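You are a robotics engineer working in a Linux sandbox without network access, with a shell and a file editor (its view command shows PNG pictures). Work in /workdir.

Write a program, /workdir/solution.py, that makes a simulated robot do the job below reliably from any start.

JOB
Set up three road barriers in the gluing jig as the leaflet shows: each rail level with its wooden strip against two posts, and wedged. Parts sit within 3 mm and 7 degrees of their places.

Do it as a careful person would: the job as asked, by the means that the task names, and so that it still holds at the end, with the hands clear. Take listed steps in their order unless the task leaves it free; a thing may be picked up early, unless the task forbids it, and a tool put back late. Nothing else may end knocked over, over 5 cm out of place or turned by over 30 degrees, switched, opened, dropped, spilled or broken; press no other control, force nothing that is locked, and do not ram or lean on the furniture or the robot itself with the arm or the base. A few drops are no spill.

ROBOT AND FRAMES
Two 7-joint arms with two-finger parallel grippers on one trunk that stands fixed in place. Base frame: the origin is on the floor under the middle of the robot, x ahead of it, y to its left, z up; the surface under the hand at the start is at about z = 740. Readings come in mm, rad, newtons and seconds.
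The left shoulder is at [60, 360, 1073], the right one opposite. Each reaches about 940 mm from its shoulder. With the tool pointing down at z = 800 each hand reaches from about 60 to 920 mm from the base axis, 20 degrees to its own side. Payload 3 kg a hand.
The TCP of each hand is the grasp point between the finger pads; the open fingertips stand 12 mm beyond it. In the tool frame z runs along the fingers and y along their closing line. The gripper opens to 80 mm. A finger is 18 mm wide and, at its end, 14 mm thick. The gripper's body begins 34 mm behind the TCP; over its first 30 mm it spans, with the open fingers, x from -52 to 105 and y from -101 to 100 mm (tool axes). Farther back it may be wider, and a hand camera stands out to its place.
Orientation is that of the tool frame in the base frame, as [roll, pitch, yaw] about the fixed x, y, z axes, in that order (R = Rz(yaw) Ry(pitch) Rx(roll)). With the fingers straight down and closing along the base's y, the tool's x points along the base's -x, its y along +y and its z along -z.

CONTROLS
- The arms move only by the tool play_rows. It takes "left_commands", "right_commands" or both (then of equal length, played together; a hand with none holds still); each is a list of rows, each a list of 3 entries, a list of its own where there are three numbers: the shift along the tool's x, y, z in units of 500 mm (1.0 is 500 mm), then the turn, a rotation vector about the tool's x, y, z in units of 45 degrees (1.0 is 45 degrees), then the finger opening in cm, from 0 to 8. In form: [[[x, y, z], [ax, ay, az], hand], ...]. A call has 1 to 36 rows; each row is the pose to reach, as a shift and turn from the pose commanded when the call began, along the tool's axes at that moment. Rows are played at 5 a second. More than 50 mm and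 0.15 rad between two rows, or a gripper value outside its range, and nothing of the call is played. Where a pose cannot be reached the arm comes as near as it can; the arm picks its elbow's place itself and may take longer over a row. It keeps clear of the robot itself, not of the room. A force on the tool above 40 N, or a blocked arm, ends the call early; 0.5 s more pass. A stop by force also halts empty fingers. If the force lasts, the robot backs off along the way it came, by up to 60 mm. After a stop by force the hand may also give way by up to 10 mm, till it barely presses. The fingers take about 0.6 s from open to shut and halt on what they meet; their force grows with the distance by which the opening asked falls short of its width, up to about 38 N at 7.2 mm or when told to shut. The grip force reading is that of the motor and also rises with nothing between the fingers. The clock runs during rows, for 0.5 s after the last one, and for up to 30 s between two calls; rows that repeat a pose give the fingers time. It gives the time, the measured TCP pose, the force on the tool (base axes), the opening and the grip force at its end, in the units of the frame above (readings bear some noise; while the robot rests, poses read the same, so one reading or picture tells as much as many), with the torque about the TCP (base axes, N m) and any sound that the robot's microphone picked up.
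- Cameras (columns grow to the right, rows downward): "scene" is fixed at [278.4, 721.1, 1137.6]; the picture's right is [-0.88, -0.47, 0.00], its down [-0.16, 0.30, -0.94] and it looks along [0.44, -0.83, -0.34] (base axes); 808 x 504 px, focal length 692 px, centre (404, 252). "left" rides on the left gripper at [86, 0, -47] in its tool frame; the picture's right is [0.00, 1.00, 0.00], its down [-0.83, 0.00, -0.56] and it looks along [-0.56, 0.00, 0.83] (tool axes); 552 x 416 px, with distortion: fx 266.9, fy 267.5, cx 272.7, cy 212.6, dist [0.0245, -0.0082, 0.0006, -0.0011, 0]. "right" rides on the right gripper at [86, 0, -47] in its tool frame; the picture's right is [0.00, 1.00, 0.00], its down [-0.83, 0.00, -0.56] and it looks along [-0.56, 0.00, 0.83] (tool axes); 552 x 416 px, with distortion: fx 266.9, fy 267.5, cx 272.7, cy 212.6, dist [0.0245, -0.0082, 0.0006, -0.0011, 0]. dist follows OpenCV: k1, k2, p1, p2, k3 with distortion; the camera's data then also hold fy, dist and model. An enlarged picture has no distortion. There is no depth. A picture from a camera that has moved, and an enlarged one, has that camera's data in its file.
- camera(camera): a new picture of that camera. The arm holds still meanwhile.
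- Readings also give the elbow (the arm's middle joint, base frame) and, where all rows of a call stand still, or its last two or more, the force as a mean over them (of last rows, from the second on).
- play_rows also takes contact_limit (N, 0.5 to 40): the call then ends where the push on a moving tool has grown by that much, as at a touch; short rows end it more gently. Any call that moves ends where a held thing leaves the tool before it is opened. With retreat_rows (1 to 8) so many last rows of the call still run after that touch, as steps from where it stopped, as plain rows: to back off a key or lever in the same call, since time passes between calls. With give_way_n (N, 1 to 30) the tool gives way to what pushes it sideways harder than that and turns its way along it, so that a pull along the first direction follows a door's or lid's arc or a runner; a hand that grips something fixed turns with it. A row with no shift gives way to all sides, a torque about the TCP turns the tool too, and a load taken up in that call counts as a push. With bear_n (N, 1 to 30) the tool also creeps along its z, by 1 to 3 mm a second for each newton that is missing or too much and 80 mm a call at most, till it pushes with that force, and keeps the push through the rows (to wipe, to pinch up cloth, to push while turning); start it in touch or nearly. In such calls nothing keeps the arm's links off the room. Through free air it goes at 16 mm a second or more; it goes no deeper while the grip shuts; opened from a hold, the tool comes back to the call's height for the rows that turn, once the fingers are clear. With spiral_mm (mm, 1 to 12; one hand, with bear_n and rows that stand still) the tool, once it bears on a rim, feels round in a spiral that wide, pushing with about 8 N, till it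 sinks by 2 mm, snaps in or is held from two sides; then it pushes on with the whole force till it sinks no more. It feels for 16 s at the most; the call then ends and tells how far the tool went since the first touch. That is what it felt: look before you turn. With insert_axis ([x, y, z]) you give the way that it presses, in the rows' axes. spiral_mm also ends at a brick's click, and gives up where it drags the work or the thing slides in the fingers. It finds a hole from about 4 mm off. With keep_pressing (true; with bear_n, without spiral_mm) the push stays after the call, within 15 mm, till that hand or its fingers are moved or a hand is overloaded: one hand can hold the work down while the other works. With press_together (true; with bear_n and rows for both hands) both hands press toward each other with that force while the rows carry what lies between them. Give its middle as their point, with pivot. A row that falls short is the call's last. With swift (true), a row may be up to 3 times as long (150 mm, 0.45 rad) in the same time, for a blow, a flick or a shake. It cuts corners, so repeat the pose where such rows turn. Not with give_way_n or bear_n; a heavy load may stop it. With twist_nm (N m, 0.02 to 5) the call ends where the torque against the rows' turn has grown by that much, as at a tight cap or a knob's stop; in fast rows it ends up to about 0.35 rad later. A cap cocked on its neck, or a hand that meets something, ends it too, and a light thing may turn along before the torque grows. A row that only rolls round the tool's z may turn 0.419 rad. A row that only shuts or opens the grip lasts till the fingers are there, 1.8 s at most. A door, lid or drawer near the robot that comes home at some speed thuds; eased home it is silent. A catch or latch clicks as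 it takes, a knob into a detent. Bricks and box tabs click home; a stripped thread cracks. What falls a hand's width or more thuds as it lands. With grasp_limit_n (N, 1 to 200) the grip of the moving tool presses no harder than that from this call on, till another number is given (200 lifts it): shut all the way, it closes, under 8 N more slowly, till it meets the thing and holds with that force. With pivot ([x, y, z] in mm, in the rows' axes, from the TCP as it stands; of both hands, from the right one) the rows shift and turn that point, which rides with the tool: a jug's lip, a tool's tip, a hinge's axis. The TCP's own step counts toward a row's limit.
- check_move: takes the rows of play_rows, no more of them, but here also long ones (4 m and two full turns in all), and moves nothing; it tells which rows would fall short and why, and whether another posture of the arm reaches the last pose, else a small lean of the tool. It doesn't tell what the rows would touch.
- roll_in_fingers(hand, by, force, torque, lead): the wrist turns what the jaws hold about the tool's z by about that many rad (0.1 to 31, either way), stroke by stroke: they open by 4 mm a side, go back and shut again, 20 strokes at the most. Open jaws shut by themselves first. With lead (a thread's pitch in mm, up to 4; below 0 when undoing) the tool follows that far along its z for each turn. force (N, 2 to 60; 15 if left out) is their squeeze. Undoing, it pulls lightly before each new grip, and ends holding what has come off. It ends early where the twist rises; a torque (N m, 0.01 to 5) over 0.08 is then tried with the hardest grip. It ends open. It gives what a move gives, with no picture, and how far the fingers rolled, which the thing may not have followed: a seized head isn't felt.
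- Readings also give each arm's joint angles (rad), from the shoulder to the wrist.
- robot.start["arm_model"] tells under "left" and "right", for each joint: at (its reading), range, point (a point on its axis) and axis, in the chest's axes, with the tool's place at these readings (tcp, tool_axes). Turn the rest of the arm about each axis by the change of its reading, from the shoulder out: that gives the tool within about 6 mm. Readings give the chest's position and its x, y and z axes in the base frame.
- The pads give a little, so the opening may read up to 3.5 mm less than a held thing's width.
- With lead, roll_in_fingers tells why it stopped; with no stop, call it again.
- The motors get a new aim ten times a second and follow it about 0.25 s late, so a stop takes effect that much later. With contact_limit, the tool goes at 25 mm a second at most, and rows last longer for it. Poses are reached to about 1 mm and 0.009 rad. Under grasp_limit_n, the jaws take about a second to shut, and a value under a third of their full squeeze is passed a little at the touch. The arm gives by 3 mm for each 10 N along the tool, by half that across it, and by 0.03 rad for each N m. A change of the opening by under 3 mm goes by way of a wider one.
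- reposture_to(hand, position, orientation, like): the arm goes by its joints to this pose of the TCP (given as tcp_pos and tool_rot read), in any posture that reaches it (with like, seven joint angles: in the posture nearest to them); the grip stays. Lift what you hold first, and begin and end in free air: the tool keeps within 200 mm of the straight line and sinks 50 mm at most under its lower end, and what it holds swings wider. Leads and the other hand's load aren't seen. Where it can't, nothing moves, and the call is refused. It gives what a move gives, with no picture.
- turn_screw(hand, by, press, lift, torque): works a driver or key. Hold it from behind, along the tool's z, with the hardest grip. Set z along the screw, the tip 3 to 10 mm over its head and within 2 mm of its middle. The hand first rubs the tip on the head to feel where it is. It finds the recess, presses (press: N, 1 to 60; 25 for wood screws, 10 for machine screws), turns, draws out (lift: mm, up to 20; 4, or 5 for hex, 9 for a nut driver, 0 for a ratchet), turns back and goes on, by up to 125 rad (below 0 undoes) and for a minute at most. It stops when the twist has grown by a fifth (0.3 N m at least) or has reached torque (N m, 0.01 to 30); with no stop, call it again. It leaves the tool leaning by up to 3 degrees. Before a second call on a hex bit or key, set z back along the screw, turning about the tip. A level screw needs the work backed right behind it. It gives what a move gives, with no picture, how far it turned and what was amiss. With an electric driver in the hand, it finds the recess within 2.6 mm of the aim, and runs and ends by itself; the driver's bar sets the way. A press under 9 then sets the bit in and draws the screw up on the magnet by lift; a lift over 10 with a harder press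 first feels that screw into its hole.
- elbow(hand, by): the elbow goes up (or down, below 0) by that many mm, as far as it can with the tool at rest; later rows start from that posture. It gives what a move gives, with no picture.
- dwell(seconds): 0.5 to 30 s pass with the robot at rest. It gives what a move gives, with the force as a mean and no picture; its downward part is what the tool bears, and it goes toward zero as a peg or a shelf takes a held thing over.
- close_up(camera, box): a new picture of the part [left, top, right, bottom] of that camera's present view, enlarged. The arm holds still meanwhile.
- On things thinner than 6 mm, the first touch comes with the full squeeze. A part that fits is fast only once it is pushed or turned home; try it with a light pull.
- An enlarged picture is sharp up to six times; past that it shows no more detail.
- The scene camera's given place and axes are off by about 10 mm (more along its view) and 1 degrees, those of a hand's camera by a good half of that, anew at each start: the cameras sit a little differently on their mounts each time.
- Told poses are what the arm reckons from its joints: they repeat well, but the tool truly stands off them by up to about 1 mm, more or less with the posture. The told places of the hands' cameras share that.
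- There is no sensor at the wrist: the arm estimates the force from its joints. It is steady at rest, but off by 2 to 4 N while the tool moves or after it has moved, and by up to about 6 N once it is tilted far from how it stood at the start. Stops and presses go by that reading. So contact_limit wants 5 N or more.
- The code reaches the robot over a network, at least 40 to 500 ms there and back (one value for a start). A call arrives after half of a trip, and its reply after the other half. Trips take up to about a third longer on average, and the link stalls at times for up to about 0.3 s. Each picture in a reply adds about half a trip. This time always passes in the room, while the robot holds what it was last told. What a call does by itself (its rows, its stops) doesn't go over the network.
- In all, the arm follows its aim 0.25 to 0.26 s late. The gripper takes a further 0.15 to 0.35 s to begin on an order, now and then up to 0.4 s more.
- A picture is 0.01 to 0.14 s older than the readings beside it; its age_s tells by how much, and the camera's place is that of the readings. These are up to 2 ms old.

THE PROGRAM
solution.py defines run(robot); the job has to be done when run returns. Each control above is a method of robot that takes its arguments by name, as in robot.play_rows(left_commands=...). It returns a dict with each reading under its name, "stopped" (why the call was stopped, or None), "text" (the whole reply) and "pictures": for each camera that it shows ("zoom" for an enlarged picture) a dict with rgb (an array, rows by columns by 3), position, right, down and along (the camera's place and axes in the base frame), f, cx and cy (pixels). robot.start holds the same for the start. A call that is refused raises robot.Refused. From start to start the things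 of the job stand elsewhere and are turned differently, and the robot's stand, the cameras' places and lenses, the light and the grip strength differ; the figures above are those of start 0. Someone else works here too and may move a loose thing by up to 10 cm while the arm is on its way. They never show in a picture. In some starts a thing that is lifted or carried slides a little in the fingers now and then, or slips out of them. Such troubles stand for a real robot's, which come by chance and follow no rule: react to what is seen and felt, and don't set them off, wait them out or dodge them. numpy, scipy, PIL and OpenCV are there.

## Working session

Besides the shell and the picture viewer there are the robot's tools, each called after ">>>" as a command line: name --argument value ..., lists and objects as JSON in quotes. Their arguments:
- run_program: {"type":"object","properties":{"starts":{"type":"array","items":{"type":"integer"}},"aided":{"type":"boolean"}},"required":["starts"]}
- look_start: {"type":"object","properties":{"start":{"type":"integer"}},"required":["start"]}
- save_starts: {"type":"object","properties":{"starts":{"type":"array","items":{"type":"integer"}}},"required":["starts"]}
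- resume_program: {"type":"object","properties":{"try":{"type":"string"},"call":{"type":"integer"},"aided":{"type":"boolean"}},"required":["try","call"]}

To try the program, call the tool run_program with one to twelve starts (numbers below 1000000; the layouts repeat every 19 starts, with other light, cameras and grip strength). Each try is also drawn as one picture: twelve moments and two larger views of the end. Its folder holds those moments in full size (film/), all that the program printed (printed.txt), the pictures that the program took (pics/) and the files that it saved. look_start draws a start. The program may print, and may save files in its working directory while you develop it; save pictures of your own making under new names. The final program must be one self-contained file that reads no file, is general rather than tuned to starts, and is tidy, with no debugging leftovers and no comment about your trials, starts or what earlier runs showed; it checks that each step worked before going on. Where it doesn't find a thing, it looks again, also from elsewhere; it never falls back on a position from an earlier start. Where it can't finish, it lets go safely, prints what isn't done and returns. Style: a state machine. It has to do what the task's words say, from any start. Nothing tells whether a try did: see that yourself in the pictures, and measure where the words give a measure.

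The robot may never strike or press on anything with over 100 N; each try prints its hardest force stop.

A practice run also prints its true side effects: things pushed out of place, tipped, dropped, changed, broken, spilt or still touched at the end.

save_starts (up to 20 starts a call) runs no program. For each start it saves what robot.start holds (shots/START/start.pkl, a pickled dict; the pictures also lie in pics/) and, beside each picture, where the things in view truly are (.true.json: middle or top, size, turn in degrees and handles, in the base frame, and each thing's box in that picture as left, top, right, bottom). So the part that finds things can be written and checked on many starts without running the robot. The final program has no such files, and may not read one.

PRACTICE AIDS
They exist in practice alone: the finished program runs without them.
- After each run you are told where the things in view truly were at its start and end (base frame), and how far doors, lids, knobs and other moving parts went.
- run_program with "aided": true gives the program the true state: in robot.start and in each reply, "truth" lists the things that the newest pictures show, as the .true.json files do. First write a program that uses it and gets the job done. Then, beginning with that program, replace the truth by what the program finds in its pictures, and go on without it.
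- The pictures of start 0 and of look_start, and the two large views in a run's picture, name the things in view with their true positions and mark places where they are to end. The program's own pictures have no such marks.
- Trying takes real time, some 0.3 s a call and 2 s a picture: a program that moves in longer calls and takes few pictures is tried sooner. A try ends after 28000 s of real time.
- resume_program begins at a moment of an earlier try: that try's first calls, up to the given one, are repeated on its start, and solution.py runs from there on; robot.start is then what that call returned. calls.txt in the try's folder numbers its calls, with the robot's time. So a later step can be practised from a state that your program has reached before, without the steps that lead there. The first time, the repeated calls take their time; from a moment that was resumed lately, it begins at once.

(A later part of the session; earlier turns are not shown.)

```bash
cd /workdir; cat src/c_vision.py src/d_arms.py
```

```text
# ---------------------------------------------------------------- pictures

COLOURS = ("red", "blue", "dark", "wood", "paper")

# How stiffly a fit is tied to its first pose: three shifts, then three turns.
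FREE = np.diag([0.02, 0.02, 0.02, 5.0, 5.0, 5.0])
FLAT = np.diag([0.02, 0.02, 1e5, 1e9, 1e9, 5.0])
SLIDING = np.diag([0.4, 0.4, 400, 3e7, 3e7, 3e3])
STEADY = np.diag([0.4, 0.4, 0.4, 3e4, 3e4, 3e4])
UNTURNED = np.diag([0.02, 0.02, 0.02, 1e9, 1e9, 1e9])


def ramp(values, zero, one):
    return np.clip((values - zero) / (one - zero), 0, 1)


def camera_pose(picture):
    u, _, v = np.linalg.svd(np.array([picture["right"], picture["down"], picture["along"]]).T)
    return pose(u @ v, picture["position"])


def colour_cast(rgb):
    """The tint of the grey bench in a picture."""
    pixels = cv2.blur(rgb, (5, 5))[::4, ::4].reshape(-1, 3) + 1.0
    tints = (pixels / pixels.mean(1, keepdims=True))[pixels.mean(1) > 60]
    cast = np.ones(3)
    for width in (0.25, 0.1, 0.05):
        near = np.abs(tints - cast).max(1) < width
        cast = np.median(tints[near], axis=0) if near.any() else cast
    return cast


class View:
    """An undistorted picture with its camera's pose and the parts of the robot that were in the way."""

    def __init__(self, picture, hand, mount, cast, blockers):
        self.hand, self.cast, self.blockers = hand, cast, blockers
        self.rgb, self.f = np.asarray(picture["rgb"], np.uint8), float(picture["f"])
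        self.centre = np.array([picture["cx"], picture["cy"]]) - 0.5
        if "dist" in picture:
            plain, lens = (np.array([[self.f, 0, self.centre[0]], [0, f, self.centre[1]], [0, 0, 1]])
                           for f in (self.f, picture["fy"]))
            maps = cv2.initUndistortRectifyMap(lens, np.array(picture["dist"], float), None, plain,
                                               self.rgb.shape[1::-1], cv2.CV_32FC1)
            self.rgb = cv2.remap(self.rgb, *maps, cv2.INTER_LINEAR, borderMode=cv2.BORDER_REPLICATE)
        self.size = np.array(self.rgb.shape[1::-1])
        self.told = camera_pose(picture)
        self.frame = self.told @ mount
        self.tone = cv2.GaussianBlur(16 * np.sqrt(self.rgb + np.float32(8)), (0, 0), 0.8)
        self._colours, self._layers = None, {}

    @property
    def eye(self):
        return self.frame[:3, 3]

    def without_blockers(self):
        self.blockers = []
        return self

    def project(self, points):
        seen = (points - self.eye) @ self.frame[:3, :3]
        return self.centre + self.f * seen[..., :2] / np.maximum(seen[..., 2:], 1e-3)

    def scale(self, points):
        """Pixels for each mm at these points."""
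        return self.f / np.maximum((points - self.eye) @ self.frame[:3, 2], 20.0)

    def covers(self, pixels, border=3):
        return ((pixels > border) & (pixels < self.size - 1 - border)).all(-1)

    def ground(self, pixels, height):
        """Where the rays through these pixels come down to a height."""
        flat = (np.asarray(pixels, float) - self.centre) / self.f
        rays = flat @ self.frame[:3, :2].T + self.frame[:3, 2]
        return self.eye + rays * (height - self.eye[2]) / np.minimum(rays[..., 2:], -0.05)

    def read(self, image, points):
        """The image's values at a two-dimensional array of points of the room."""
        return cv2.remap(image, self.project(points).astype(np.float32), None, cv2.INTER_LINEAR,
                         borderMode=cv2.BORDER_REPLICATE)

    def open_to(self, points, others=()):
        """Which points lie in the picture with nothing known in front of them."""
        clear = self.covers(self.project(points))
        for things, grow in ((self.blockers, 0.8), (others, -0.4)):
            for thing in things:
                if clear.any():
                    clear[clear] = ~thing.hides(points[clear], self.eye, grow)
        return clear

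    @property
    def colours(self):
        """For each material, how much each pixel looks like it, from 0 to 255."""
        if self._colours is None:
            r, g, b = cv2.split(cv2.GaussianBlur(self.rgb / self.cast.astype(np.float32), (0, 0), 0.8))
            light, warmth = np.percentile(g[::4, ::4], 70), (r - b) / (r + b + 40)
            redness, yellowness = (r - g) / (r + g + 30), (g - b) / (np.abs(r - b) + 10)
            greenness = ramp((g - np.maximum(r, b)) / (g + 30), 0.04, 0.1)
            masks = {
                "red": ramp(redness, 0.18, 0.3) * ramp(redness - yellowness, 0.1, 0.18),
                "blue": ramp(warmth, -0.17, -0.27),
                "dark": ramp(r / light, 0.58, 0.3) * ramp(np.abs(warmth), 0.34, 0.22) * (1 - greenness),
                "wood": ramp(warmth, 0.08, 0.13) * ramp(redness, 0.3, 0.22) * ramp(redness, -0.02, 0.0),
                "paper": ramp(g / light, 0.85, 1.1) * ramp(warmth, 0.0, 0.02) * ramp(warmth, 0.13, 0.09),
                "cloth": np.maximum(greenness, ramp(redness, 0.17, 0.24) * ramp(redness - yellowness, 0.16, 0.1)),
            }
            self._colours = {name: (255 * mask).astype(np.uint8) for name, mask in masks.items()}
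        return self._colours

    def layers(self, shrink):
        """A smaller stack of images: edges in eight directions, then the materials' colours."""
        if shrink not in self._layers:
            size = tuple(int(n) for n in np.round(self.size / shrink))
            tone = cv2.resize(self.tone, size, interpolation=cv2.INTER_AREA)
            dx, dy = (cv2.Sobel(tone, -1, *order, scale=0.125) for order in ((1, 0), (0, 1)))
            cos, sin = (dx * dx - dy * dy).sum(2), 2 * (dx * dy).sum(2)
            power = np.hypot(cos, sin) + 1e-6
            edges = [np.maximum((cos * np.cos(angle) + sin * np.sin(angle)) / power, 0) ** 3 * power / (power + 50)
                     for angle in np.arange(8, dtype=np.float32) * np.float32(np.pi / 4)]
            edges = [cv2.blur(cv2.dilate(edge, np.ones((3, 3))), (3, 3)) for edge in edges]
            colours = [cv2.resize(self.colours[name], size, interpolation=cv2.INTER_AREA) / np.float32(255)
                       for name in COLOURS]
            stack = np.array(edges + colours, np.float32)
            stack[:, cv2.resize(self.outline(self.blockers), size) > 0] = 0.25
            stack[:, [0, -1]] = stack[:, :, [0, -1]] = 0.25
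            self._layers = {shrink: stack}
        return self._layers[shrink]

    def outline(self, things, grow=1):
        """A mask of the pixels that these things cover."""
        mask = np.zeros(self.rgb.shape[:2], np.uint8)
        for thing in things:
            for solid in thing.shape.solids:
                corners = carry(thing.frame, solid.corners)
                if ((corners - self.eye) @ self.frame[:3, 2]).min() > 5:
                    cv2.fillConvexPoly(mask, cv2.convexHull(self.project(corners).round().astype(np.int32)), 1)
        return cv2.dilate(mask, np.ones((2 * grow + 1, 2 * grow + 1), np.uint8))


class Edges:
    """The points on a thing's edges that face a camera, and the material that shows to either side."""

    def __init__(self, thing, view, gap, most=10000):
        shape, eye = thing.shape, carry(inverse(thing.frame), view.eye)
        chosen = np.argsort(np.arange(len(shape.points)) * 0.618034 % 1)[:most]
        points, along = shape.points[chosen], shape.along[chosen]
        across = cross(along, unit(points - eye))
        facing = (np.linalg.norm(across, axis=1) > 0.25) & ~shape.hides(points, eye)
        points, along, across = points[facing], along[facing], unit(across[facing])
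        self.sides = np.stack([shape.shows(points + way * gap * across, eye) for way in (-1, 1)], axis=1)
        self.points = carry(thing.frame, points)
        self.along, self.across = along @ thing.frame[:3, :3].T, across @ thing.frame[:3, :3].T
        self.view, self.gap = view, gap
        self.colours = [name for name in COLOURS if name in shape.materials]

    def keep(self, chosen):
        self.points, self.along, self.across, self.sides = (
            values[chosen] for values in (self.points, self.along, self.across, self.sides))

    @property
    def probes(self):
        return self.points[:, None] + self.gap * np.array([[-1], [1]]) * self.across[:, None]

    @property
    def weights(self):
        """Outlines count fully, creases less, and those of the rail's rounded faces hardly."""
        creases = np.where(np.isin(self.sides[:, 0], ("blue", "brown")), 0.08, 0.4)
        return np.where(self.sides[:, 0] != self.sides[:, 1], 1.0, creases)

    def search(self, reach):
        """How far across each edge the picture's best matching edge lies, in mm, and its strength."""
        view, pixel = self.view, 1 / self.view.scale(self.points)[:, None]
        half = int(max(3, reach / np.median(pixel)))
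        steps = np.arange(-half - 2, half + 3)
        lines = self.points[:, None] + (steps * pixel)[..., None] * self.across[:, None]
        tone = sum(view.read(view.tone, lines + (way * pixel * self.along)[:, None]) for way in (-2, 0, 2)) / 3
        slope = np.linalg.norm(tone[:, 2:] - tone[:, :-2], axis=2) / 2
        before, here, after = slope[:, :-2], slope[:, 1:-1], slope[:, 2:]
        merit = (here >= before) * (here > after) * here / (here + 8) * np.exp(-(steps[2:-2] / half) ** 2)
        for name in self.colours:
            way = np.diff((self.sides == name).astype(int), axis=1)
            share = view.read(view.colours[name], lines) / 255
            merit = merit * np.where(way != 0, 0.3 + np.maximum(way * (share[:, 4:] - share[:, :-4]), -0.25), 1)
        best = np.arange(len(merit)), merit.argmax(1)
        nudge = (before[best] - after[best]) / np.minimum(2 * (before[best] - 2 * here[best] + after[best]), -1e-6)
        return (steps[2:-2][best[1]] + np.clip(nudge, -0.5, 0.5)) * pixel[:, 0], here[best] * (merit[best] > 0)


def measure(thing, view, reach, others=()):
    """Edge points in the thing's frame, the normals of the planes in which the camera sees them, and weights."""
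    edges = Edges(thing, view, 1.2 / view.scale(thing.middle))
    edges.keep(view.open_to(edges.points, others))
    if len(edges.points) < 5:
        return np.zeros((0, 3)), np.zeros((0, 3)), np.zeros(0)
    offsets, strengths = edges.search(reach)
    normals = unit(cross(edges.along, edges.points + offsets[:, None] * edges.across - view.eye))
    return carry(inverse(thing.frame), edges.points), normals, edges.weights * ramp(strengths, 2.0, 6.0)


def fit(thing, views, reaches, hold=FREE, others=()):
    """The thing, moved so that its edges lie on those in the views; hold ties it to its present pose."""
    first, frame = thing, thing.frame
    for reach in reaches:
        parts = []
        for view in views:
            points, normals, weights = measure(thing.at(frame), view, reach, others)
            blur = np.hypot(0.12, 0.45 / view.scale(carry(frame, points)))
            parts.append((points, normals, normals @ view.eye, weights * (0.2 / blur) ** 2, blur))
        points, normals, offsets, weights, blur = (np.concatenate(values) for values in zip(*parts))
        for width in (1.0, 0.5, 0.25, 0.15):
            placed, middle = carry(frame, points), carry(frame, thing.shape.middle)
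            errors = (placed * normals).sum(1) - offsets
            trust = weights / (1 + (errors / np.maximum(width * reach, blur)) ** 2)
            slopes = np.hstack([normals, cross(placed - middle, normals)])
            gone = np.r_[middle - first.middle, rotvec(frame[:3, :3] @ first.frame[:3, :3].T)]
            step = np.linalg.solve((slopes.T * trust) @ slopes + hold + 10 * FREE,
                                   -(slopes.T * trust) @ errors - hold @ gone)
            frame = shift(*step[:3]) @ turned(frame, spin(step[3:]), middle)
    return thing.at(frame)


def judge(thing, views, others=()):
    """How well the views bear a thing out (0 to 1), and the largest share of it that one of them shows."""
    merits, shares = [], []
    for view in views:
        pixel = 1 / view.scale(thing.middle)
        edges = Edges(thing, view, max(0.6, 1.5 * pixel))
        clear = view.open_to(edges.points, others)
        if clear.sum() < 10:
            continue
        edges.keep(clear)
        offsets, strengths = edges.search(1.2)
        found = ramp(strengths, 1.5, 4.0) * np.exp(-(offsets / (0.35 + pixel)) ** 2)
        looks = np.concatenate([view.read(view.colours[name], edges.probes)[edges.sides == name] / 255
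                                for name in edges.colours] + [[0.5]])
        merits.append(np.average(found, weights=edges.weights) * ramp(looks.mean(), 0.05, 0.65))
        shares.append(clear.mean())
    return (np.average(merits, weights=shares), max(shares)) if shares else (0.0, 0.0)


def sweep(kind, views, turns, spots, slack, resting=False, count=4):
    """Tries a shape in every turn with its middle at (or, resting, above) every spot; gives the best matches."""
    shape, found = SHAPES[kind], []
    centre = spots.mean(0)
    for turn in turns:
        lift = -EZ * ((shape.corners - shape.middle) @ turn[2]).min() * resting
        thing, merit = Thing(kind, pose(turn, centre + lift - turn @ shape.middle)), 0
        for view in views:
            stack = view.layers(max(1.0, round(2 * slack * float(view.scale(centre)) / 1.5) / 2))
            edges = Edges(thing, view, slack, 220)
            run = view.project(edges.points + 0.1 * edges.along) - view.project(edges.points)
            layers = [np.round(np.arctan2(run[:, 0], -run[:, 1]) / (np.pi / 8)).astype(int) % 8]
            points, weights = [edges.points], [edges.weights / max(edges.weights.sum(), 1)]
            own = max(np.isin(edges.sides, edges.colours).sum(), 1)
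            for name in edges.colours:
                inside = (edges.sides == name).ravel()
                points.append(edges.probes.reshape(-1, 3))
                layers.append(np.full(len(inside), 8 + COLOURS.index(name)))
                weights.append(np.where(inside, 1, -0.5 * inside.sum() / max((~inside).sum(), 1)) / own)
            merit = merit + read_layers(view, stack, np.vstack(points), np.concatenate(layers),
                                        spots - centre) @ np.concatenate(weights).astype(np.float32)
        found.append((merit.max(), thing.at(shift(*spots[merit.argmax()] - centre) @ thing.frame)))
    return [thing for _, thing in sorted(found, key=lambda pair: -pair[0])[:count]]


def read_layers(view, stack, points, layers, moves):
    """For each move of the points, what each point's own layer holds where the point is seen."""
    size = np.array(stack.shape[:0:-1])
    zoom = size / view.size
    lens = np.vstack([np.c_[np.diag(view.f * zoom), (view.centre + 0.5) * zoom], EZ]) @ view.frame[:3, :3].T
    own, moved_by = (lens @ (points - view.eye).T).astype(np.float32), (lens @ moves.T).astype(np.float32)
    seen = own[:, None] + moved_by[:, :, None]
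    depth = np.maximum(seen[2], 1)
    column, row = (np.clip(seen[k] / depth, 0, size[k] - 1).astype(np.int32) for k in (0, 1))
    return stack.ravel()[(layers.astype(np.int32) * np.int32(size[1]) + row) * np.int32(size[0]) + column]


def grid(centre, reach, step, axes=np.eye(3)):
    """Spots around a centre, as far as the reach along each axis."""
    return centre + block(*(step * np.arange(-(r // step), r // step + 1) for r in reach)) @ axes


def yaws(rests, angles):
    return [about(EZ, angle) @ rest for rest in rests for angle in angles]


def better(*findings):
    return max(findings, key=lambda finding: finding[1])


def end_shift(rail, views, others):
    """How far a rail has to go along its length to end where its colours end."""
    tips = rail.shape.skin[np.abs(rail.shape.skin[:, 1]) > 65][::3]
    probes = np.vstack([tips, tips + 40 * np.sign(tips) * EY])
    shifts = np.arange(-38.0, 39)
    merits = -0.15 * np.abs(shifts)
    for view in views:
        points = probes[view.open_to(carry(rail.frame, probes), others)]
        if len(points):
            eye = carry(inverse(rail.frame), view.eye)
            shown = np.array([rail.shape.shows(points - y * EY, eye - y * EY) for y in shifts])
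            for name, weight in (("blue", 1.0), ("dark", 0.5)):
                own = view.outline([thing for thing in others if name in thing.shape.materials]) == 0
                votes = own * (view.colours[name] / np.float32(255) - np.float32(0.4))
                merits += weight * (shown == name) @ view.read(votes, carry(rail.frame, points)[None])[0]
    return shifts[merits.argmax()]


def shows_face(rail, view):
    """Whether a view shows a rail's blue front, or its light strip between two dark bands; a shadow has neither."""
    bands = carry(rail.frame, [[(-1, y, -8.5), (3.3, y, 0), (-1, y, 8.5)] for y in range(-95, 96, 10)])
    light = view.read(view.rgb, bands).mean(2) + 8
    banded = view.open_to(bands[:, 1]) & (light[:, 1] > 2 * light[:, ::2].max(1))
    return banded.mean() > 0.25 or view.read(view.colours["blue"], rail.skin[None, ::7]).mean() > 10


def best_fit(guesses, views, reaches, hold=FREE, others=()):
    """Fits each guess; gives the best result and its merit."""
    fitted = [fit(guess, views, reaches, hold, others) for guess in guesses]
    best, merit = better(*((thing, judge(thing, views, others)[0]) for thing in fitted))
    slid = end_shift(best, views, others) if best.kind == "rail" and merit > 0.3 else 0
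    if abs(slid) > 1:
        other = fit(best.at(best.frame @ shift(y=slid)), views, (2, 1, 0.6), hold, others)
        other_merit = judge(other, views, others)[0]
        if other_merit > merit - 0.06:
            return other, other_merit
    return best, merit


# ---------------------------------------------------------------- arms

HANDS = ("left", "right")
OTHER = {"left": "right", "right": "left"}
SIDE = {"left": 1, "right": -1}
DOWN = np.diag([-1.0, 1.0, -1.0])
OPEN, ELBOW_RADIUS = 80.0, 130.0


class Trouble(Exception):
    """A step did not work out; the state machine looks again and goes on from what it sees."""


def tool_pose(at, yaw=0.0, lean=(0, 0, 0)):
    """Fingers down, turned by yaw, then leant by a level rotation vector (degrees)."""
    return pose(spin(np.radians(lean)) @ about(EZ, yaw) @ DOWN, at)


def lean_and_yaw(tools):
    """The inverse of tool_pose for a stack of poses."""
    x, z = tools[:, :3, 0], tools[:, :3, 2]
    lean = unit(cross(-EZ, z)) * np.arccos(np.clip(-z[:, 2:], -1, 1))
    level = Rotation.from_rotvec(-lean).apply(np.array(x))
    return np.degrees(lean), np.degrees(np.arctan2(-level[:, 1], -level[:, 0]))


class Chain:
    """The kinematics of one arm with its elbow up."""

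    RESERVE = np.array([0.15, 0.15, 0.0, 0.2, 0.2, 0.2, 0.3])
    LEAST_ELBOW_BEND, LEAST_WRIST_BEND = 0.72, -0.4

    def __init__(self, model, chest, side):
        self.side = side
        self.rest = np.array(model["at"])
        self.points = np.array(model["point"]) + chest
        self.axes = unit(np.array(model["axis"]))
        self.tool = pose(np.array(model["tool_axes"]).T, np.array(model["tcp"]) + chest)
        self.low, self.high = np.array(model["range"]).T + [self.RESERVE, -self.RESERVE]
        self.low[3], self.low[5] = self.LEAST_ELBOW_BEND, self.LEAST_WRIST_BEND

    def bearing(self, tools):
        return heading((tools[:, :3, 3] - self.points[0]).T)

    def unwound(self, tools):
        """Lean and yaw, with the yaw taken on the turn that the last joint can make."""
        lean, yaw = lean_and_yaw(tools)
        middle = self.bearing(tools) + self.side * np.degrees(self.low[6] + self.high[6]) / 2
        return lean, middle + (yaw - middle + 180) % 360 - 180

    def forward(self, joints):
        count = len(joints)
        rot, at = np.tile(np.eye(3), (count, 1, 1)), np.zeros((count, 3))
        points, axes = np.zeros((2, count, 7, 3))
        for k, (point, axis) in enumerate(zip(self.points, self.axes)):
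            points[:, k], axes[:, k] = rot @ point + at, rot @ axis
            angle = (joints[:, k] - self.rest[k])[:, None, None]
            skew = cross(np.eye(3), axis)
            rot = rot @ (np.eye(3) + np.sin(angle) * skew + (1 - np.cos(angle)) * (skew @ skew))
            at = points[:, k] - rot @ point
        return rot @ self.tool[:3, :3], rot @ self.tool[:3, 3] + at, points, axes

    def solve(self, tools):
        """For a stack of tool poses: the joint angles, and which poses are well in reach."""
        tools = np.asarray(tools).reshape(-1, 4, 4)
        bearing = self.bearing(tools)
        joints = np.tile([0.0, 0.6, 0.0, 1.8, 0.0, 1.0, 0.0], (len(tools), 1))
        joints[:, 0] = -self.side * np.radians(bearing)
        joints[:, 6] = self.side * np.radians(self.unwound(tools)[1] - bearing)
        for _ in range(22):
            rot, at, points, axes = self.forward(joints)
            error = np.hstack([(tools[:, :3, 3] - at) / 400,
                               cross(rot.transpose(0, 2, 1), tools[:, :3, :3].transpose(0, 2, 1)).sum(1) / 2])
            jacobian = np.concatenate([cross(axes, at[:, None] - points) / 400, axes], axis=2)
            jacobian[:, 2] = 0
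            normal = jacobian @ jacobian.transpose(0, 2, 1) + 1e-3 * np.eye(7)
            step = np.linalg.solve(normal, jacobian @ error[..., None])[..., 0]
            step /= np.maximum(1, np.abs(step).max(1, keepdims=True) / 0.4)
            joints = np.clip(joints + step, self.low, self.high)
        return joints, np.linalg.norm(error, axis=1) < 2e-3

    def forearm(self, joints):
        """Points along the wrist and forearm, for a stack of postures."""
        points = self.forward(np.atleast_2d(joints))[2]
        shares = np.linspace(0, 1, 7)[None, :, None]
        return np.concatenate([points[:, [4]] * (1 - shares) + points[:, [3]] * shares,
                               points[:, [6]]], axis=1)

    def between(self, start, end, step=40.0, turn=7.0):
        """Evenly spaced poses after start, up to end."""
        lean, yaw = self.unwound(np.array([start, end]))
        swing = np.hypot(yaw[1] - yaw[0], np.linalg.norm(lean[1] - lean[0]))
        count = int(max(apart(start, end)[0] / step, swing / turn)) + 1
        return [tool_pose(*(a + (b - a) * k / count for a, b in ((start[:3, 3], end[:3, 3]), yaw, lean)))
                for k in range(1, count + 1)]
```

```bash
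cd /workdir; cat src/e_rig.py src/f_bench.py
```

```text
class Rig:
    """The robot's controls and cameras, in terms of poses."""

    CAMERA = pose(np.array([[0, -0.8269, -0.56235], [1, 0, 0], [0, -0.56235, 0.8269]]), (85.65, 0, -47.75))

    def __init__(self, robot, bench):
        self.robot, self.bench, self.readings = robot, bench, dict(robot.start)
        chest = np.array(robot.start["chest position"])
        self.chains = {hand: Chain(robot.start["arm_model"][hand], chest, SIDE[hand]) for hand in HANDS}
        self.aims = {hand: self.reading(hand) for hand in HANDS}
        self.sureness = {hand: 1 for hand in HANDS}
        self.openings = {hand: OPEN for hand in HANDS}
        self.mounts = {hand: np.eye(4) for hand in HANDS}
        self.casts, self.lenses = {}, {}

    def reading(self, hand):
        return pose(Rotation.from_euler("xyz", self.readings[hand + "_tool_rot"]).as_matrix(),
                    self.readings[hand + "_tcp_pos"])

    def width(self, hand):
        return self.readings[hand + "_grip_width"]

    def force(self, hand):
        return np.array(self.readings[hand + "_force"])

    def fingers(self, hand, tool):
        return [Thing("finger", tool @ pose(about(EZ, turn)) @ shift(y=self.width(hand) / 2), FINGER)
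                for turn in (0, 180)]

    def gripper(self, hand):
        return [Thing("gripper", self.aims[hand], GRIPPER)] + self.fingers(hand, self.aims[hand])

    def _learn(self, hand, tool, weight):
        """Draws the record of the commanded pose toward a reading, unless the tool is being pushed."""
        if np.linalg.norm(self.force(hand)) < 4.5:
            self.sureness[hand] = min(self.sureness[hand] + weight, 6)
            error, share = inverse(self.aims[hand]) @ tool, weight / self.sureness[hand]
            self.aims[hand] = self.aims[hand] @ pose(spin(share * rotvec(error[:3, :3])), share * error[:3, 3])

    def _send(self, hand, path, **options):
        steps = [inverse(self.aims[hand]) @ goal for goal in path]
        rows = [[(step[:3, 3] / 500).tolist(), (np.degrees(rotvec(step[:3, :3])) / 45).tolist(),
                 float(self.openings[hand]) / 10] for step in steps]
        try:
            self.readings.update(self.robot.play_rows(**{hand + "_commands": rows}, **options))
        except self.robot.Refused as refusal:
            raise Trouble(f"a move was refused: {refusal}")

    def _elbow_room(self, hand):
        return self.readings[hand + "_elbow"][1] - self.bench.wall - ELBOW_RADIUS

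    def _safe_count(self, hand, path):
        """How many of these poses can be played before the elbow might reach the wall; a near one is raised first."""
        if self._elbow_room(hand) < 50:
            with suppress(self.robot.Refused):
                self.readings.update(self.robot.elbow(hand=hand, by=150))
        wrists = np.array([carry(tool, -330 * EZ) for tool in [self.aims[hand]] + path[:20]])
        travel = np.linalg.norm((wrists[1:] - wrists[0]) * (1, 1, 0.3), axis=1)
        return max((np.maximum.accumulate(travel) < self._elbow_room(hand) - 10).sum(), 1)

    def play(self, hand, path, **options):
        """Plays a list of poses; tells whether the robot stopped before the end."""
        while path:
            count = self._safe_count(hand, path)
            poses, path = [self.aims[hand]] + path[:count], path[count:]
            self._send(hand, poses[1:], **options)
            tool = self.reading(hand)
            if self.readings["stopped"]:
                way = [a @ pose(spin(share * rotvec(a[:3, :3].T @ b[:3, :3])), share * (inverse(a) @ b)[:3, 3])
                       for a, b in zip(poses, poses[1:]) for share in np.linspace(0, 1, 40)]
                nearest = min(way, key=lambda frame: sum(apart(frame, tool)))
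                self.aims[hand], self.sureness[hand] = nearest if max(apart(nearest, tool)) < 3 else tool, 1
                return True
            shortfall = max(apart(poses[-1], tool)) - 0.45 * np.linalg.norm(self.force(hand))
            self.aims[hand] = poses[-1]
            if shortfall > 3:
                self.aims[hand], self.sureness[hand] = tool, 0
            self._learn(hand, tool, 1)
            if shortfall > 9:
                raise Trouble(f"the {hand} arm fell short of its aim")
        return False

    def line(self, hand, goal, step=25.0):
        return self.chains[hand].between(self.aims[hand], goal, step)

    def move(self, hand, path):
        if self.play(hand, path + path[-1:]):
            raise Trouble(f"the {hand} arm was stopped: {self.readings['stopped']}")

    def feel(self, hand, goals, limit):
        """Goes slowly by way of these poses; tells whether it touched something."""
        legs = zip([self.aims[hand]] + goals, goals)
        path = [frame for leg in legs for frame in self.chains[hand].between(*leg, 10.0, 3.0)]
        return self.play(hand, path, contact_limit=limit)

    def grip(self, hand, opening):
        self.openings[hand] = min(opening, OPEN)
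        self._send(hand, [self.aims[hand]] * 4)

    def shut(self, hand):
        """Closes the fingers softly, then squeezes with their full force."""
        self.openings[hand] = 0
        for limit in (7, 200):
            self._send(hand, [self.aims[hand]] * 4, grasp_limit_n=limit)

    def _view(self, hand, picture):
        tool = camera_pose(picture) @ inverse(self.CAMERA)
        self._learn(hand, tool, 1.5)
        view = View(picture, hand, self.mounts[hand], self.casts[hand],
                    self.fingers(hand, tool) + self.gripper(OTHER[hand]))
        view.tool = tool
        return view

    def look(self, hand):
        picture = self.robot.camera(camera=hand)["pictures"][hand]
        if hand not in self.casts:
            self.casts[hand] = colour_cast(np.asarray(picture["rgb"], np.uint8))
        view = self._view(hand, picture)
        self.lenses[hand] = view.f, view.centre, view.size
        return view

    def zoom(self, hand, points, margin=10.0):
        """An enlarged picture of these points, with a margin in mm."""
        f, centre, size = self.lenses[hand]
        seen = carry(inverse(self.aims[hand] @ self.CAMERA @ self.mounts[hand]), points)
        depth = np.maximum(seen[:, 2:], 10)
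        low = np.clip((centre + f * (seen[:, :2] - margin) / depth).min(0), 0, size)
        high = np.clip((centre + f * (seen[:, :2] + margin) / depth).max(0), 0, size)
        half = size / 2 * max(((high - low) / size).max(), 1 / 6)
        middle = np.clip((low + high) / 2, half, size - half)
        box = np.r_[middle - half, middle + half].round().tolist()
        return self._view(hand, self.robot.close_up(camera=hand, box=box)["pictures"]["zoom"])

    def twisted(self, hand):
        """Whether the arm has wandered from the posture with its elbow straight up."""
        return not -0.35 < self.readings[hand + "_joint angles"][2] < 0.7

    def untwist(self, hand):
        """Brings the arm back to that posture; the hand has to be in free air."""
        tool = self.aims[hand]
        joints, reached = self.chains[hand].solve(tool)
        if reached[0]:
            with suppress(self.robot.Refused):
                self.readings.update(self.robot.reposture_to(
                    hand=hand, position=tool[:3, 3].tolist(), like=joints[0].tolist(),
                    orientation=Rotation.from_matrix(tool[:3, :3]).as_euler("xyz").tolist()))
                self.aims[hand], self.sureness[hand] = self.reading(hand), 1


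def camera_station(eye, yaw, pitch):
    """The tool pose that puts the hand camera at a place, looking pitch degrees ahead of straight down."""
    rot = about(EZ, yaw) @ about(EY, 34.2 - pitch) @ DOWN
    return pose(rot, np.asarray(eye, float) - rot @ Rig.CAMERA[:3, 3])


def camera_aimed(target, distance, yaw, pitch):
    return camera_station(target + distance * about(EZ, yaw) @ about(EY, -pitch) @ EZ, yaw, pitch)


def solve_mounts(sightings, jig):
    """The cameras' true mounts and the jig's pose that agree best with all pictures of jaws and jig."""
    terms = []
    for view, thing in sightings:
        points, normals, weights = measure(thing, view, 0.8)
        errors = ((carry(thing.frame, points) - view.eye) * normals).sum(1)
        weights = weights / (1 + (errors / 0.25) ** 2)
        weights = np.sqrt(weights / max(weights.sum(), 30)) * (4 if thing.kind == "jaws" else 1)
        terms.append((view, thing.kind, points, normals @ view.frame[:3, :3] * weights[:, None]))

    def unpack(values):
        mounts = {hand: pose(spin(six[3:] / 300), six[:3]) for hand, six in zip(HANDS, values[:12].reshape(2, 6))}
        return mounts, jig.frame @ pose(spin(EZ * values[15] / 100), values[12:15])

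    def errors(values):
        mounts, frame = unpack(values)
        return np.concatenate([0.02 * values] + [
            (carry(inverse(view.told @ mounts[view.hand]) @ (frame if kind == "jig" else view.tool), points)
             * normals).sum(1) for view, kind, points, normals in terms])

    return unpack(least_squares(errors, np.zeros(16)).x)


# ---------------------------------------------------------------- what is known of the bench

NEEDED = {"post": 6, "rail": 3, "wedge": 3}
PLATES = {"post board": BOARD_TOP, "rail board": BOARD_TOP, "jig": JIG_TOP}
SURE, LIKELY = 0.68, 0.5
UPRIGHT, ANY_YAW = np.eye(3), range(-42, 318, 6)
LYING = {"post": [about(EY, 103.5), about(EX, 112)],
         "rail": [about(EY, 90), about(EY, -90)],
         "wedge": [about(EY, 90), about(EY, -84), about(EX, 90), about(EX, -90)]}


def tilt(frame):
    return np.degrees(np.arccos(np.clip(frame[2, 2], -1, 1)))


def leaning(angles, directions):
    return [about(about(EZ, direction) @ EX, angle) for angle in angles for direction in directions]


# How a part may be turned that has come to rest short of its seat, in the frame of its place.
ASKEW = {"post": yaws([UPRIGHT] + leaning([10], range(0, 360, 45)), range(-16, 17, 8)),
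         "rail": [about(EX, slope) @ about(EY, roll) for slope in np.arange(-4, 4.1, 0.8) for roll in (-10, 0, 10)],
         "wedge": [UPRIGHT] + leaning([7], range(0, 360, 45))}


def unclear(part, merit, views):
    """Whether a doubt is left: also which way round a wedge is, or how high a rail lies that is not level."""
    if part.kind == "wedge":
        side_on = any(abs(unit(view.eye - part.middle) @ part.frame[:3, 1]) > 0.2 for view in views)
        return merit < SURE or tilt(part.frame) > 3 or not side_on
    return merit < SURE or part.kind == "rail" and np.abs(part.frame[2, :3]).max() < 0.9999 and len(views) < 2


class Bench:
    """The fixtures, the parts and the cloths, as last seen."""

    def __init__(self):
        self.table, self.wall = 740.0, -560.0
        self.fixtures, self.parts, self.cloth = {}, [], np.zeros((0, 3))
        self.cloth_give, self.failures = 6.0, []

    @property
    def jig(self):
        return self.fixtures["jig"]

    def things(self, *without):
        return [thing for thing in list(self.fixtures.values()) + self.parts if thing not in without]

    def goal(self, place):
        return self.jig.frame @ PLACES[place][1]

    def place_of(self, part):
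        """The place in the jig in which a part sits well, if any."""
        return next((place for place, (kind, _) in enumerate(PLACES)
                     if kind == part.kind and sits_at(part, self.goal(place))), None)

    def loose(self):
        return [part for part in self.parts if self.place_of(part) is None]

    def empty_places(self):
        return sorted(set(range(len(PLACES))) - {self.place_of(part) for part in self.parts})

    def next_place(self):
        """The next place to fill in the leaflet's order: posts, then rails, then wedges; far ones first."""
        empty = self.empty_places()
        return max((place for place in empty if PLACES[place][0] == PLACES[empty[0]][0]),
                   key=lambda place: self.goal(place)[0, 3] - place)

    def missing(self):
        known = [part.kind for part in self.parts if not part.doubtful]
        return [kind for kind, count in NEEDED.items() if known.count(kind) < count]

    def covering(self, place):
        """The parts in the jig that have to come out before a place can be filled, the topmost last."""
        kind, frame = PLACES[place]
        seated = {self.place_of(part): part for part in self.parts}
        return [seated[later] for later in range(place, len(PLACES))
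                if later in seated and PLACES[later][0] != kind and abs(PLACES[later][1][0, 3] - frame[0, 3]) < 55]

    def slide(self, fixture, frame):
        """Notes that a fixture has moved over the table, with the parts that it bears."""
        frame = pose(about(EZ, heading(frame[:, 0])), (*frame[:2, 3], fixture.frame[2, 3]))
        for part in self.parts:
            if (np.abs(carry(inverse(fixture.frame), part.middle)) < fixture.shape.high)[:2].all():
                part.frame, part.views = frame @ inverse(fixture.frame) @ part.frame, []
        fixture.frame = frame

    def floor(self, points):
        """The points brought down to the table or board under them."""
        points = np.array(points, float)
        points[:, 2] = self.table
        for name, top in PLATES.items():
            if name in self.fixtures:
                board = self.fixtures[name]
                over = (np.abs(carry(inverse(board.frame), points)) < board.shape.high)[:, :2].all(1)
                points[over, 2] = self.table + top
        return points

    def seats(self, kind):
        """The poses that holders give to a part of this kind."""
        frames = [self.goal(place) for place in range(len(PLACES)) if PLACES[place][0] == kind]
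        for name, held, frame in HOLDERS:
            if held == kind and name in self.fixtures:
                frames.append(self.fixtures[name].frame @ frame)
        if kind == "rail":
            frames += [frame @ pose(about(EZ, 180)) for frame in frames]
        return [Thing(kind, frame) for frame in frames]

    def could_be(self, thing, views, without=None):
        """Whether a thing could truly be there: on the bench, not inside another, and no mere shadow."""
        held = any(np.linalg.norm(seat.middle - thing.middle) < 15 for seat in self.seats(thing.kind))
        if thing.kind == "rail" and not held and not any(shows_face(thing, view) for view in views):
            return False
        skin = thing.skin[::3]
        return -4 < thing.bottom - self.table < 75 and not any(
            (other.gaps(skin) < (0.5 if other.kind in NEEDED or other.kind == "sample" else -2.5)).mean() > 0.25
            for other in self.things(without)
            if np.linalg.norm(other.middle - thing.middle) < other.shape.radius + thing.shape.radius)

    def find_fixture(self, name, views, centre, reach, angles, slack):
        """Searches the level of a point, around it, for a fixture; gives the best match and its merit."""
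        guesses, spots = [], grid(centre, (*reach, 0), slack * 1.5)
        others = self.things(self.fixtures.get(name))
        for other in others:
            free = np.linalg.norm((spots - other.middle)[:, :2], axis=1) > 195
            if name in PLATES and other.kind in PLATES and free.any():
                spots = spots[free]
        for some in np.array_split(angles, (len(angles) + 14) // 15):
            for rough in sweep(name, views, yaws([UPRIGHT], some), spots, slack, True, 3):
                near = grid(np.r_[rough.middle[:2], centre[2]], (slack * 2, slack * 2, 0), slack / 2)
                guesses += sweep(name, views, yaws([rough.frame[:3, :3]], range(-6, 7, 2)), near, slack / 2, True, 1)
        for guess in guesses:
            guess.frame[2, 3] = centre[2]
        best = best_fit(guesses, views, (slack, 3, 1.5), FLAT, others)
        guesses = [best[0].at(best[0].frame @ pose(about(EZ, turn))) for turn in (90, 180, 270) if name in PLATES]
        return better(best, *(best_fit([guess], views, (8, 5, 3, 1.5), FLAT, others) for guess in guesses))

    def track(self, view):
        """Finds anew each fixture that a view should show and does not."""
        for name, thing in self.fixtures.items():
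            if view.open_to(thing.skin[::40]).mean() > 0.75 and view.scale(thing.middle) > 0.55:
                merit = best_fit([thing], [view], (2, 1.5), FLAT, self.things(thing))[1]
                if merit < 0.53:
                    angles = heading(thing.frame[:, 0]) + np.arange(-36, 37, 6)
                    centre = np.r_[thing.middle[:2], thing.frame[2, 3]]
                    found, new_merit = self.find_fixture(name, [view], centre, (130, 130), angles, 5)
                    if new_merit > max(0.45, merit + 0.1):
                        self.slide(thing, found.frame)

    def match_jig(self, view, others=()):
        """The jig as a close view shows it near its known place, and its merit."""
        jig, others = self.jig, self.parts + list(others)
        seen, merit = best_fit([jig], [view], (3, 1.5, 0.8), STEADY, others)
        if merit < SURE:
            guesses = sweep("jig", [view], yaws([jig.frame[:3, :3]], (-2, 0, 2)), grid(jig.middle, (18, 18, 0), 1.2), 1)
            guesses[2:] = [seen.at(shift(*way * axis) @ seen.frame) for axis in (EX, EY, EZ) for way in (-3, 3)]
            seen, merit = best_fit([seen] + guesses, [view], (4, 2.5, 1.2, 0.8), STEADY, others)
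            seen, merit = better((seen, merit), best_fit([seen], [view], (5, 3, 2, 1, 0.8), STEADY, others))
        return seen, merit

    def find_wall(self, views):
        """Finds the foot of the wall at the bench's right end; till then it is taken to stand by the shoulder."""
        ys = np.arange(self.jig.middle[1] - 470, -1000, -2.0)
        ground = np.dstack(np.meshgrid(self.jig.middle[0] + np.arange(-250, 250, 5.0), ys, [self.table]))
        shares = np.zeros(len(ys) - 6)
        for view in views:
            tone = view.read(view.tone, ground).mean(2)
            clear = view.open_to(ground[6:].reshape(-1, 3)).reshape(len(shares), -1)
            shares = np.maximum(shares, (clear * ramp(tone[6:] - tone[:-6], 6, 16)).sum(1) / (clear.sum(1) + 20))
        if shares.max() > 0.45:
            self.wall = ys[shares.argmax()]

    def map_cloth(self, views):
        """Finds the top of the cloths: within their outline in all views, the height at which the views agree best."""
        ground = np.dstack(np.meshgrid(np.arange(300, 1100, 2.5), np.arange(-720, 720, 2.5), [self.table]))
        ballots = []
        for view in views:
            cloth = cv2.morphologyEx((view.colours["cloth"] > 127).astype(np.uint8), cv2.MORPH_OPEN, np.ones((3, 3)))
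            cloth = cv2.dilate(cv2.morphologyEx(cloth, cv2.MORPH_CLOSE, np.ones((11, 11))), np.ones((3, 3)))
            ballot = np.where(cloth > 0, 1, np.where(view.outline(self.parts) > 0, 0, -2)).astype(np.float32)
            ballot[view.outline(view.blockers, 8) > 0] = ballot[[0, -1]] = ballot[:, [0, -1]] = 0
            ballots.append(ballot)
        heights, standing, agreement = np.arange(5, 150, 5), True, []
        for height in heights:
            votes = [view.read(ballot, ground + height * EZ) for view, ballot in zip(views, ballots)]
            standing = standing & (sum(votes) >= 2)
            shades = []
            for view, vote in zip(views, votes):
                shade = view.read(view.tone, ground + height * EZ).sum(2)
                shade = (shade - cv2.blur(shade, (7, 7))) * (vote != 0)
                shades.append(shade / np.sqrt(cv2.blur(shade ** 2, (7, 7)) + 16))
            pairs = cv2.GaussianBlur(sum(shades) ** 2 - sum(shade ** 2 for shade in shades), (0, 0), 4)
            agreement.append(np.where(standing, pairs, -np.inf))
        ground[..., 2] += cv2.medianBlur(heights[np.argmax(agreement, axis=0)].astype(np.uint8), 7)
        covered = cv2.morphologyEx(np.isfinite(agreement[0]).astype(np.uint8), cv2.MORPH_OPEN, np.ones((7, 7)))
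        self.cloth = ground[::2, ::2][covered[::2, ::2] > 0]

    def blobs(self, view, colour):
        """Patches of a colour that nothing known accounts for, each as points on the bench, largest first."""
        alike_in_colour = {colour, "paper"} | ({"red"} if colour == "dark" else set())
        known = [thing for thing in self.things() if alike_in_colour & set(thing.shape.materials)]
        cloth = cv2.morphologyEx((view.colours["cloth"] > 127).astype(np.uint8), cv2.MORPH_OPEN, np.ones((7, 7)))
        taken = view.outline(known, 3) | view.outline(view.blockers, 6) | cv2.dilate(cloth, np.ones((5, 5)))
        mask = ((view.colours[colour] > 190) & (taken == 0)).astype(np.uint8)
        count, labels = cv2.connectedComponents(cv2.dilate(mask, np.ones((5, 5))))
        found = []
        for label in range(1, count):
            points = view.ground(np.argwhere((labels == label) & (mask > 0))[:, ::-1],
                                 self.table + (28 if colour == "red" else 12))
            middle = points.mean(0)
            area = len(points) / view.scale(middle) ** 2
            if 60 < area < 9000 and 260 < middle[0] < 980 and abs(middle[1]) < 680:
                found.append((area, points))
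        return [points for _, points in sorted(found, key=lambda pair: -pair[0])]

    def recognise(self, kind, views, patch, without=None, thorough=False):
        """The part of this kind that best explains a patch, and its merit; likely poses are tried first."""
        others, centre = self.things(without), patch.mean(0)
        if kind == "rail":
            run = heading(np.linalg.eigh(np.cov(patch[:, :2].T))[1][:, 1])
            axes = about(EZ, run).T
            spare = np.clip((230 - np.ptp(patch @ axes[0])) / 2, 25, 90)
            spots = grid(centre, (spare, 22, 0), 2.0, axes)
            angles = [run + side + nudge for side in (-90, 90) for nudge in (-3, -1.5, 0, 1.5, 3)]
            rounds = [yaws([UPRIGHT] + LYING[kind], angles),
                      yaws([about(EY, roll) for roll in (-65, -35, 35, 65)], angles)]
        else:
            spots = grid(centre, (36, 36, 0), 3.0)
            angles = range(0, 360, 12)
            upright = yaws([UPRIGHT], angles[:15] if kind == "post" else angles)
            rounds = [upright, yaws(LYING[kind], angles), yaws(leaning((14,), range(0, 360, 60)), angles)]
            if thorough:
                rounds.append(yaws(leaning(range(35, 180, 24), range(0, 360, 30)), angles[::2]))
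        spots, best = self.floor(spots), (None, 0.0)
        for turns in [None] + rounds:
            if turns is None:
                guesses = [seat for seat in self.seats(kind) if seat.gaps(patch[::5]).min() < 15]
            else:
                guesses = sweep(kind, views, turns, spots, 1.8, True, 5)
            for guess in guesses:
                found = self.refit(guess, views, (1.5, 1, 0.6) if turns is None else (4, 2, 1, 0.6), others)
                if found[1] > best[1] and self.could_be(found[0], views, without):
                    best = found
            if best[1] > SURE:
                break
        return self.either_way(best, views, others)

    def update(self, part, view):
        """Brings a known part up to date by a new view, or forgets it; tells whether it is still there."""
        others, views = self.things(part), [view]
        if judge(part, views, others)[1] < 0.3:
            return True
        seen, merit = best_fit([part], views, (3, 1.5, 0.8), SLIDING, others)
        one_view_will_do = part.kind == "post"
        if one_view_will_do or not part.settled or merit < 0.4 or miss(part.kind, seen.frame, part.frame)[0] > 3:
            seen, merit = self.refit(part, views, (3, 1.5, 0.8), others)
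            if merit < SURE:
                seen, merit = better((seen, merit), self.recognise(part.kind, views, part.skin, part))
            if merit < LIKELY - 0.1:
                self.parts.remove(part)
                return False
            if part.views and not one_view_will_do and miss(part.kind, seen.frame, part.frame)[0] < 15:
                more = part.views[-2:] + views
                both = self.either_way(better(*(self.refit(guess, more, (3, 1.5, 0.8), others)
                                                for guess in (part, seen))), more, others)[0]
                placed, placed_merit = best_fit([both], views, (1.5, 0.8), SLIDING, others)
                if placed_merit > merit - 0.15:
                    seen, views = placed, more
            changed = part.doubtful or max(miss(part.kind, seen.frame, part.frame)) > 6
            part.doubtful = changed and unclear(seen, merit, views)
            part.views = views
        part.frame = seen.frame
        return True

    def find_in(self, seat, views, others):
        """The part that the views show in or on a seat, and its merit; a close call goes to the seat."""
        found = [best_fit([seat], views, (1.5, 1, 0.6), SLIDING, others)]
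        if found[0][1] > 0.1:
            turns = [seat.frame[:3, :3] @ turn for turn in ASKEW[seat.kind]]
            guesses = [seat] + sweep(seat.kind, views, turns, grid(seat.middle + 6 * EZ, (6, 6, 8), 2.0), 1.2)
            found += [best_fit([guess], views, (2, 1, 0.6), STEADY / 100, others) for guess in guesses]
        return better(*((part, merit + 0.06 * sits_at(part, seat.frame)) for part, merit in found))

    def refit(self, guess, views, reaches, others):
        """Fits a part freely and, where it nearly rests flat, resting flat; gives the better with its merit."""
        free, merit = best_fit([guess], views, reaches, FREE, others)
        found = [(free, merit - 0.08)]
        ups = [twin[2, :3] for rest in [UPRIGHT] + LYING[guess.kind] for twin in alike(guess.kind, pose(rest))]
        up = max((free.frame[:3, :3] @ up for up in ups), key=lambda up: up[2])
        if up[2] > (0.8 if guess.kind == "rail" else 0.98):
            flat = free.at(turned(free.frame, spin(unit(cross(up, EZ)) * np.arccos(min(up[2], 1))), free.middle))
            ray, seats = flat.middle - views[-1].eye, self.seats(guess.kind)
            on_edge = guess.kind == "rail" and abs(flat.frame[2, 2]) > 0.5
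            levels = {round(seat.bottom - self.table, 1) for seat in seats} | {0.0, BOARD_TOP, JIG_TOP}
            for level in levels:
                drop = flat.bottom - self.table - level
                low = flat.at(shift(*ray * drop / max(-ray[2], 10)) @ flat.frame)
                seated = any(np.linalg.norm((seat.middle - low.middle) * (1, 1, 5)) < 5 for seat in seats)
                borne = abs(self.floor([low.middle])[0, 2] - low.bottom) < 1 and not on_edge
                if abs(drop) < 14 and (seated or borne):
                    low, low_merit = best_fit([low], views, (1.5, 0.8), FLAT, others)
                    if seated or not any((other.gaps(low.skin[::7]) < -2).mean() > 0.02 for other in others):
                        found.append((low, low_merit + 0.04))
        return better(*found)

    def either_way(self, found, views, others):
        """A wedge looks much the same after half a turn about its length; gives the likelier of the two."""
        def worth(finding):
            merits = [best_fit(finding[:1], [view], (2.5, 1.2, 0.6), SLIDING, others)[1] for view in views]
            return np.mean(merits) - 0.02 * min(tilt(finding[0].frame), 5)

        part = found[0]
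        if part is None or part.kind != "wedge":
            return found
        return max(found, self.refit(part.at(part.frame @ WEDGE_FLIP), views, (2, 1, 0.6), others), key=worth)
```

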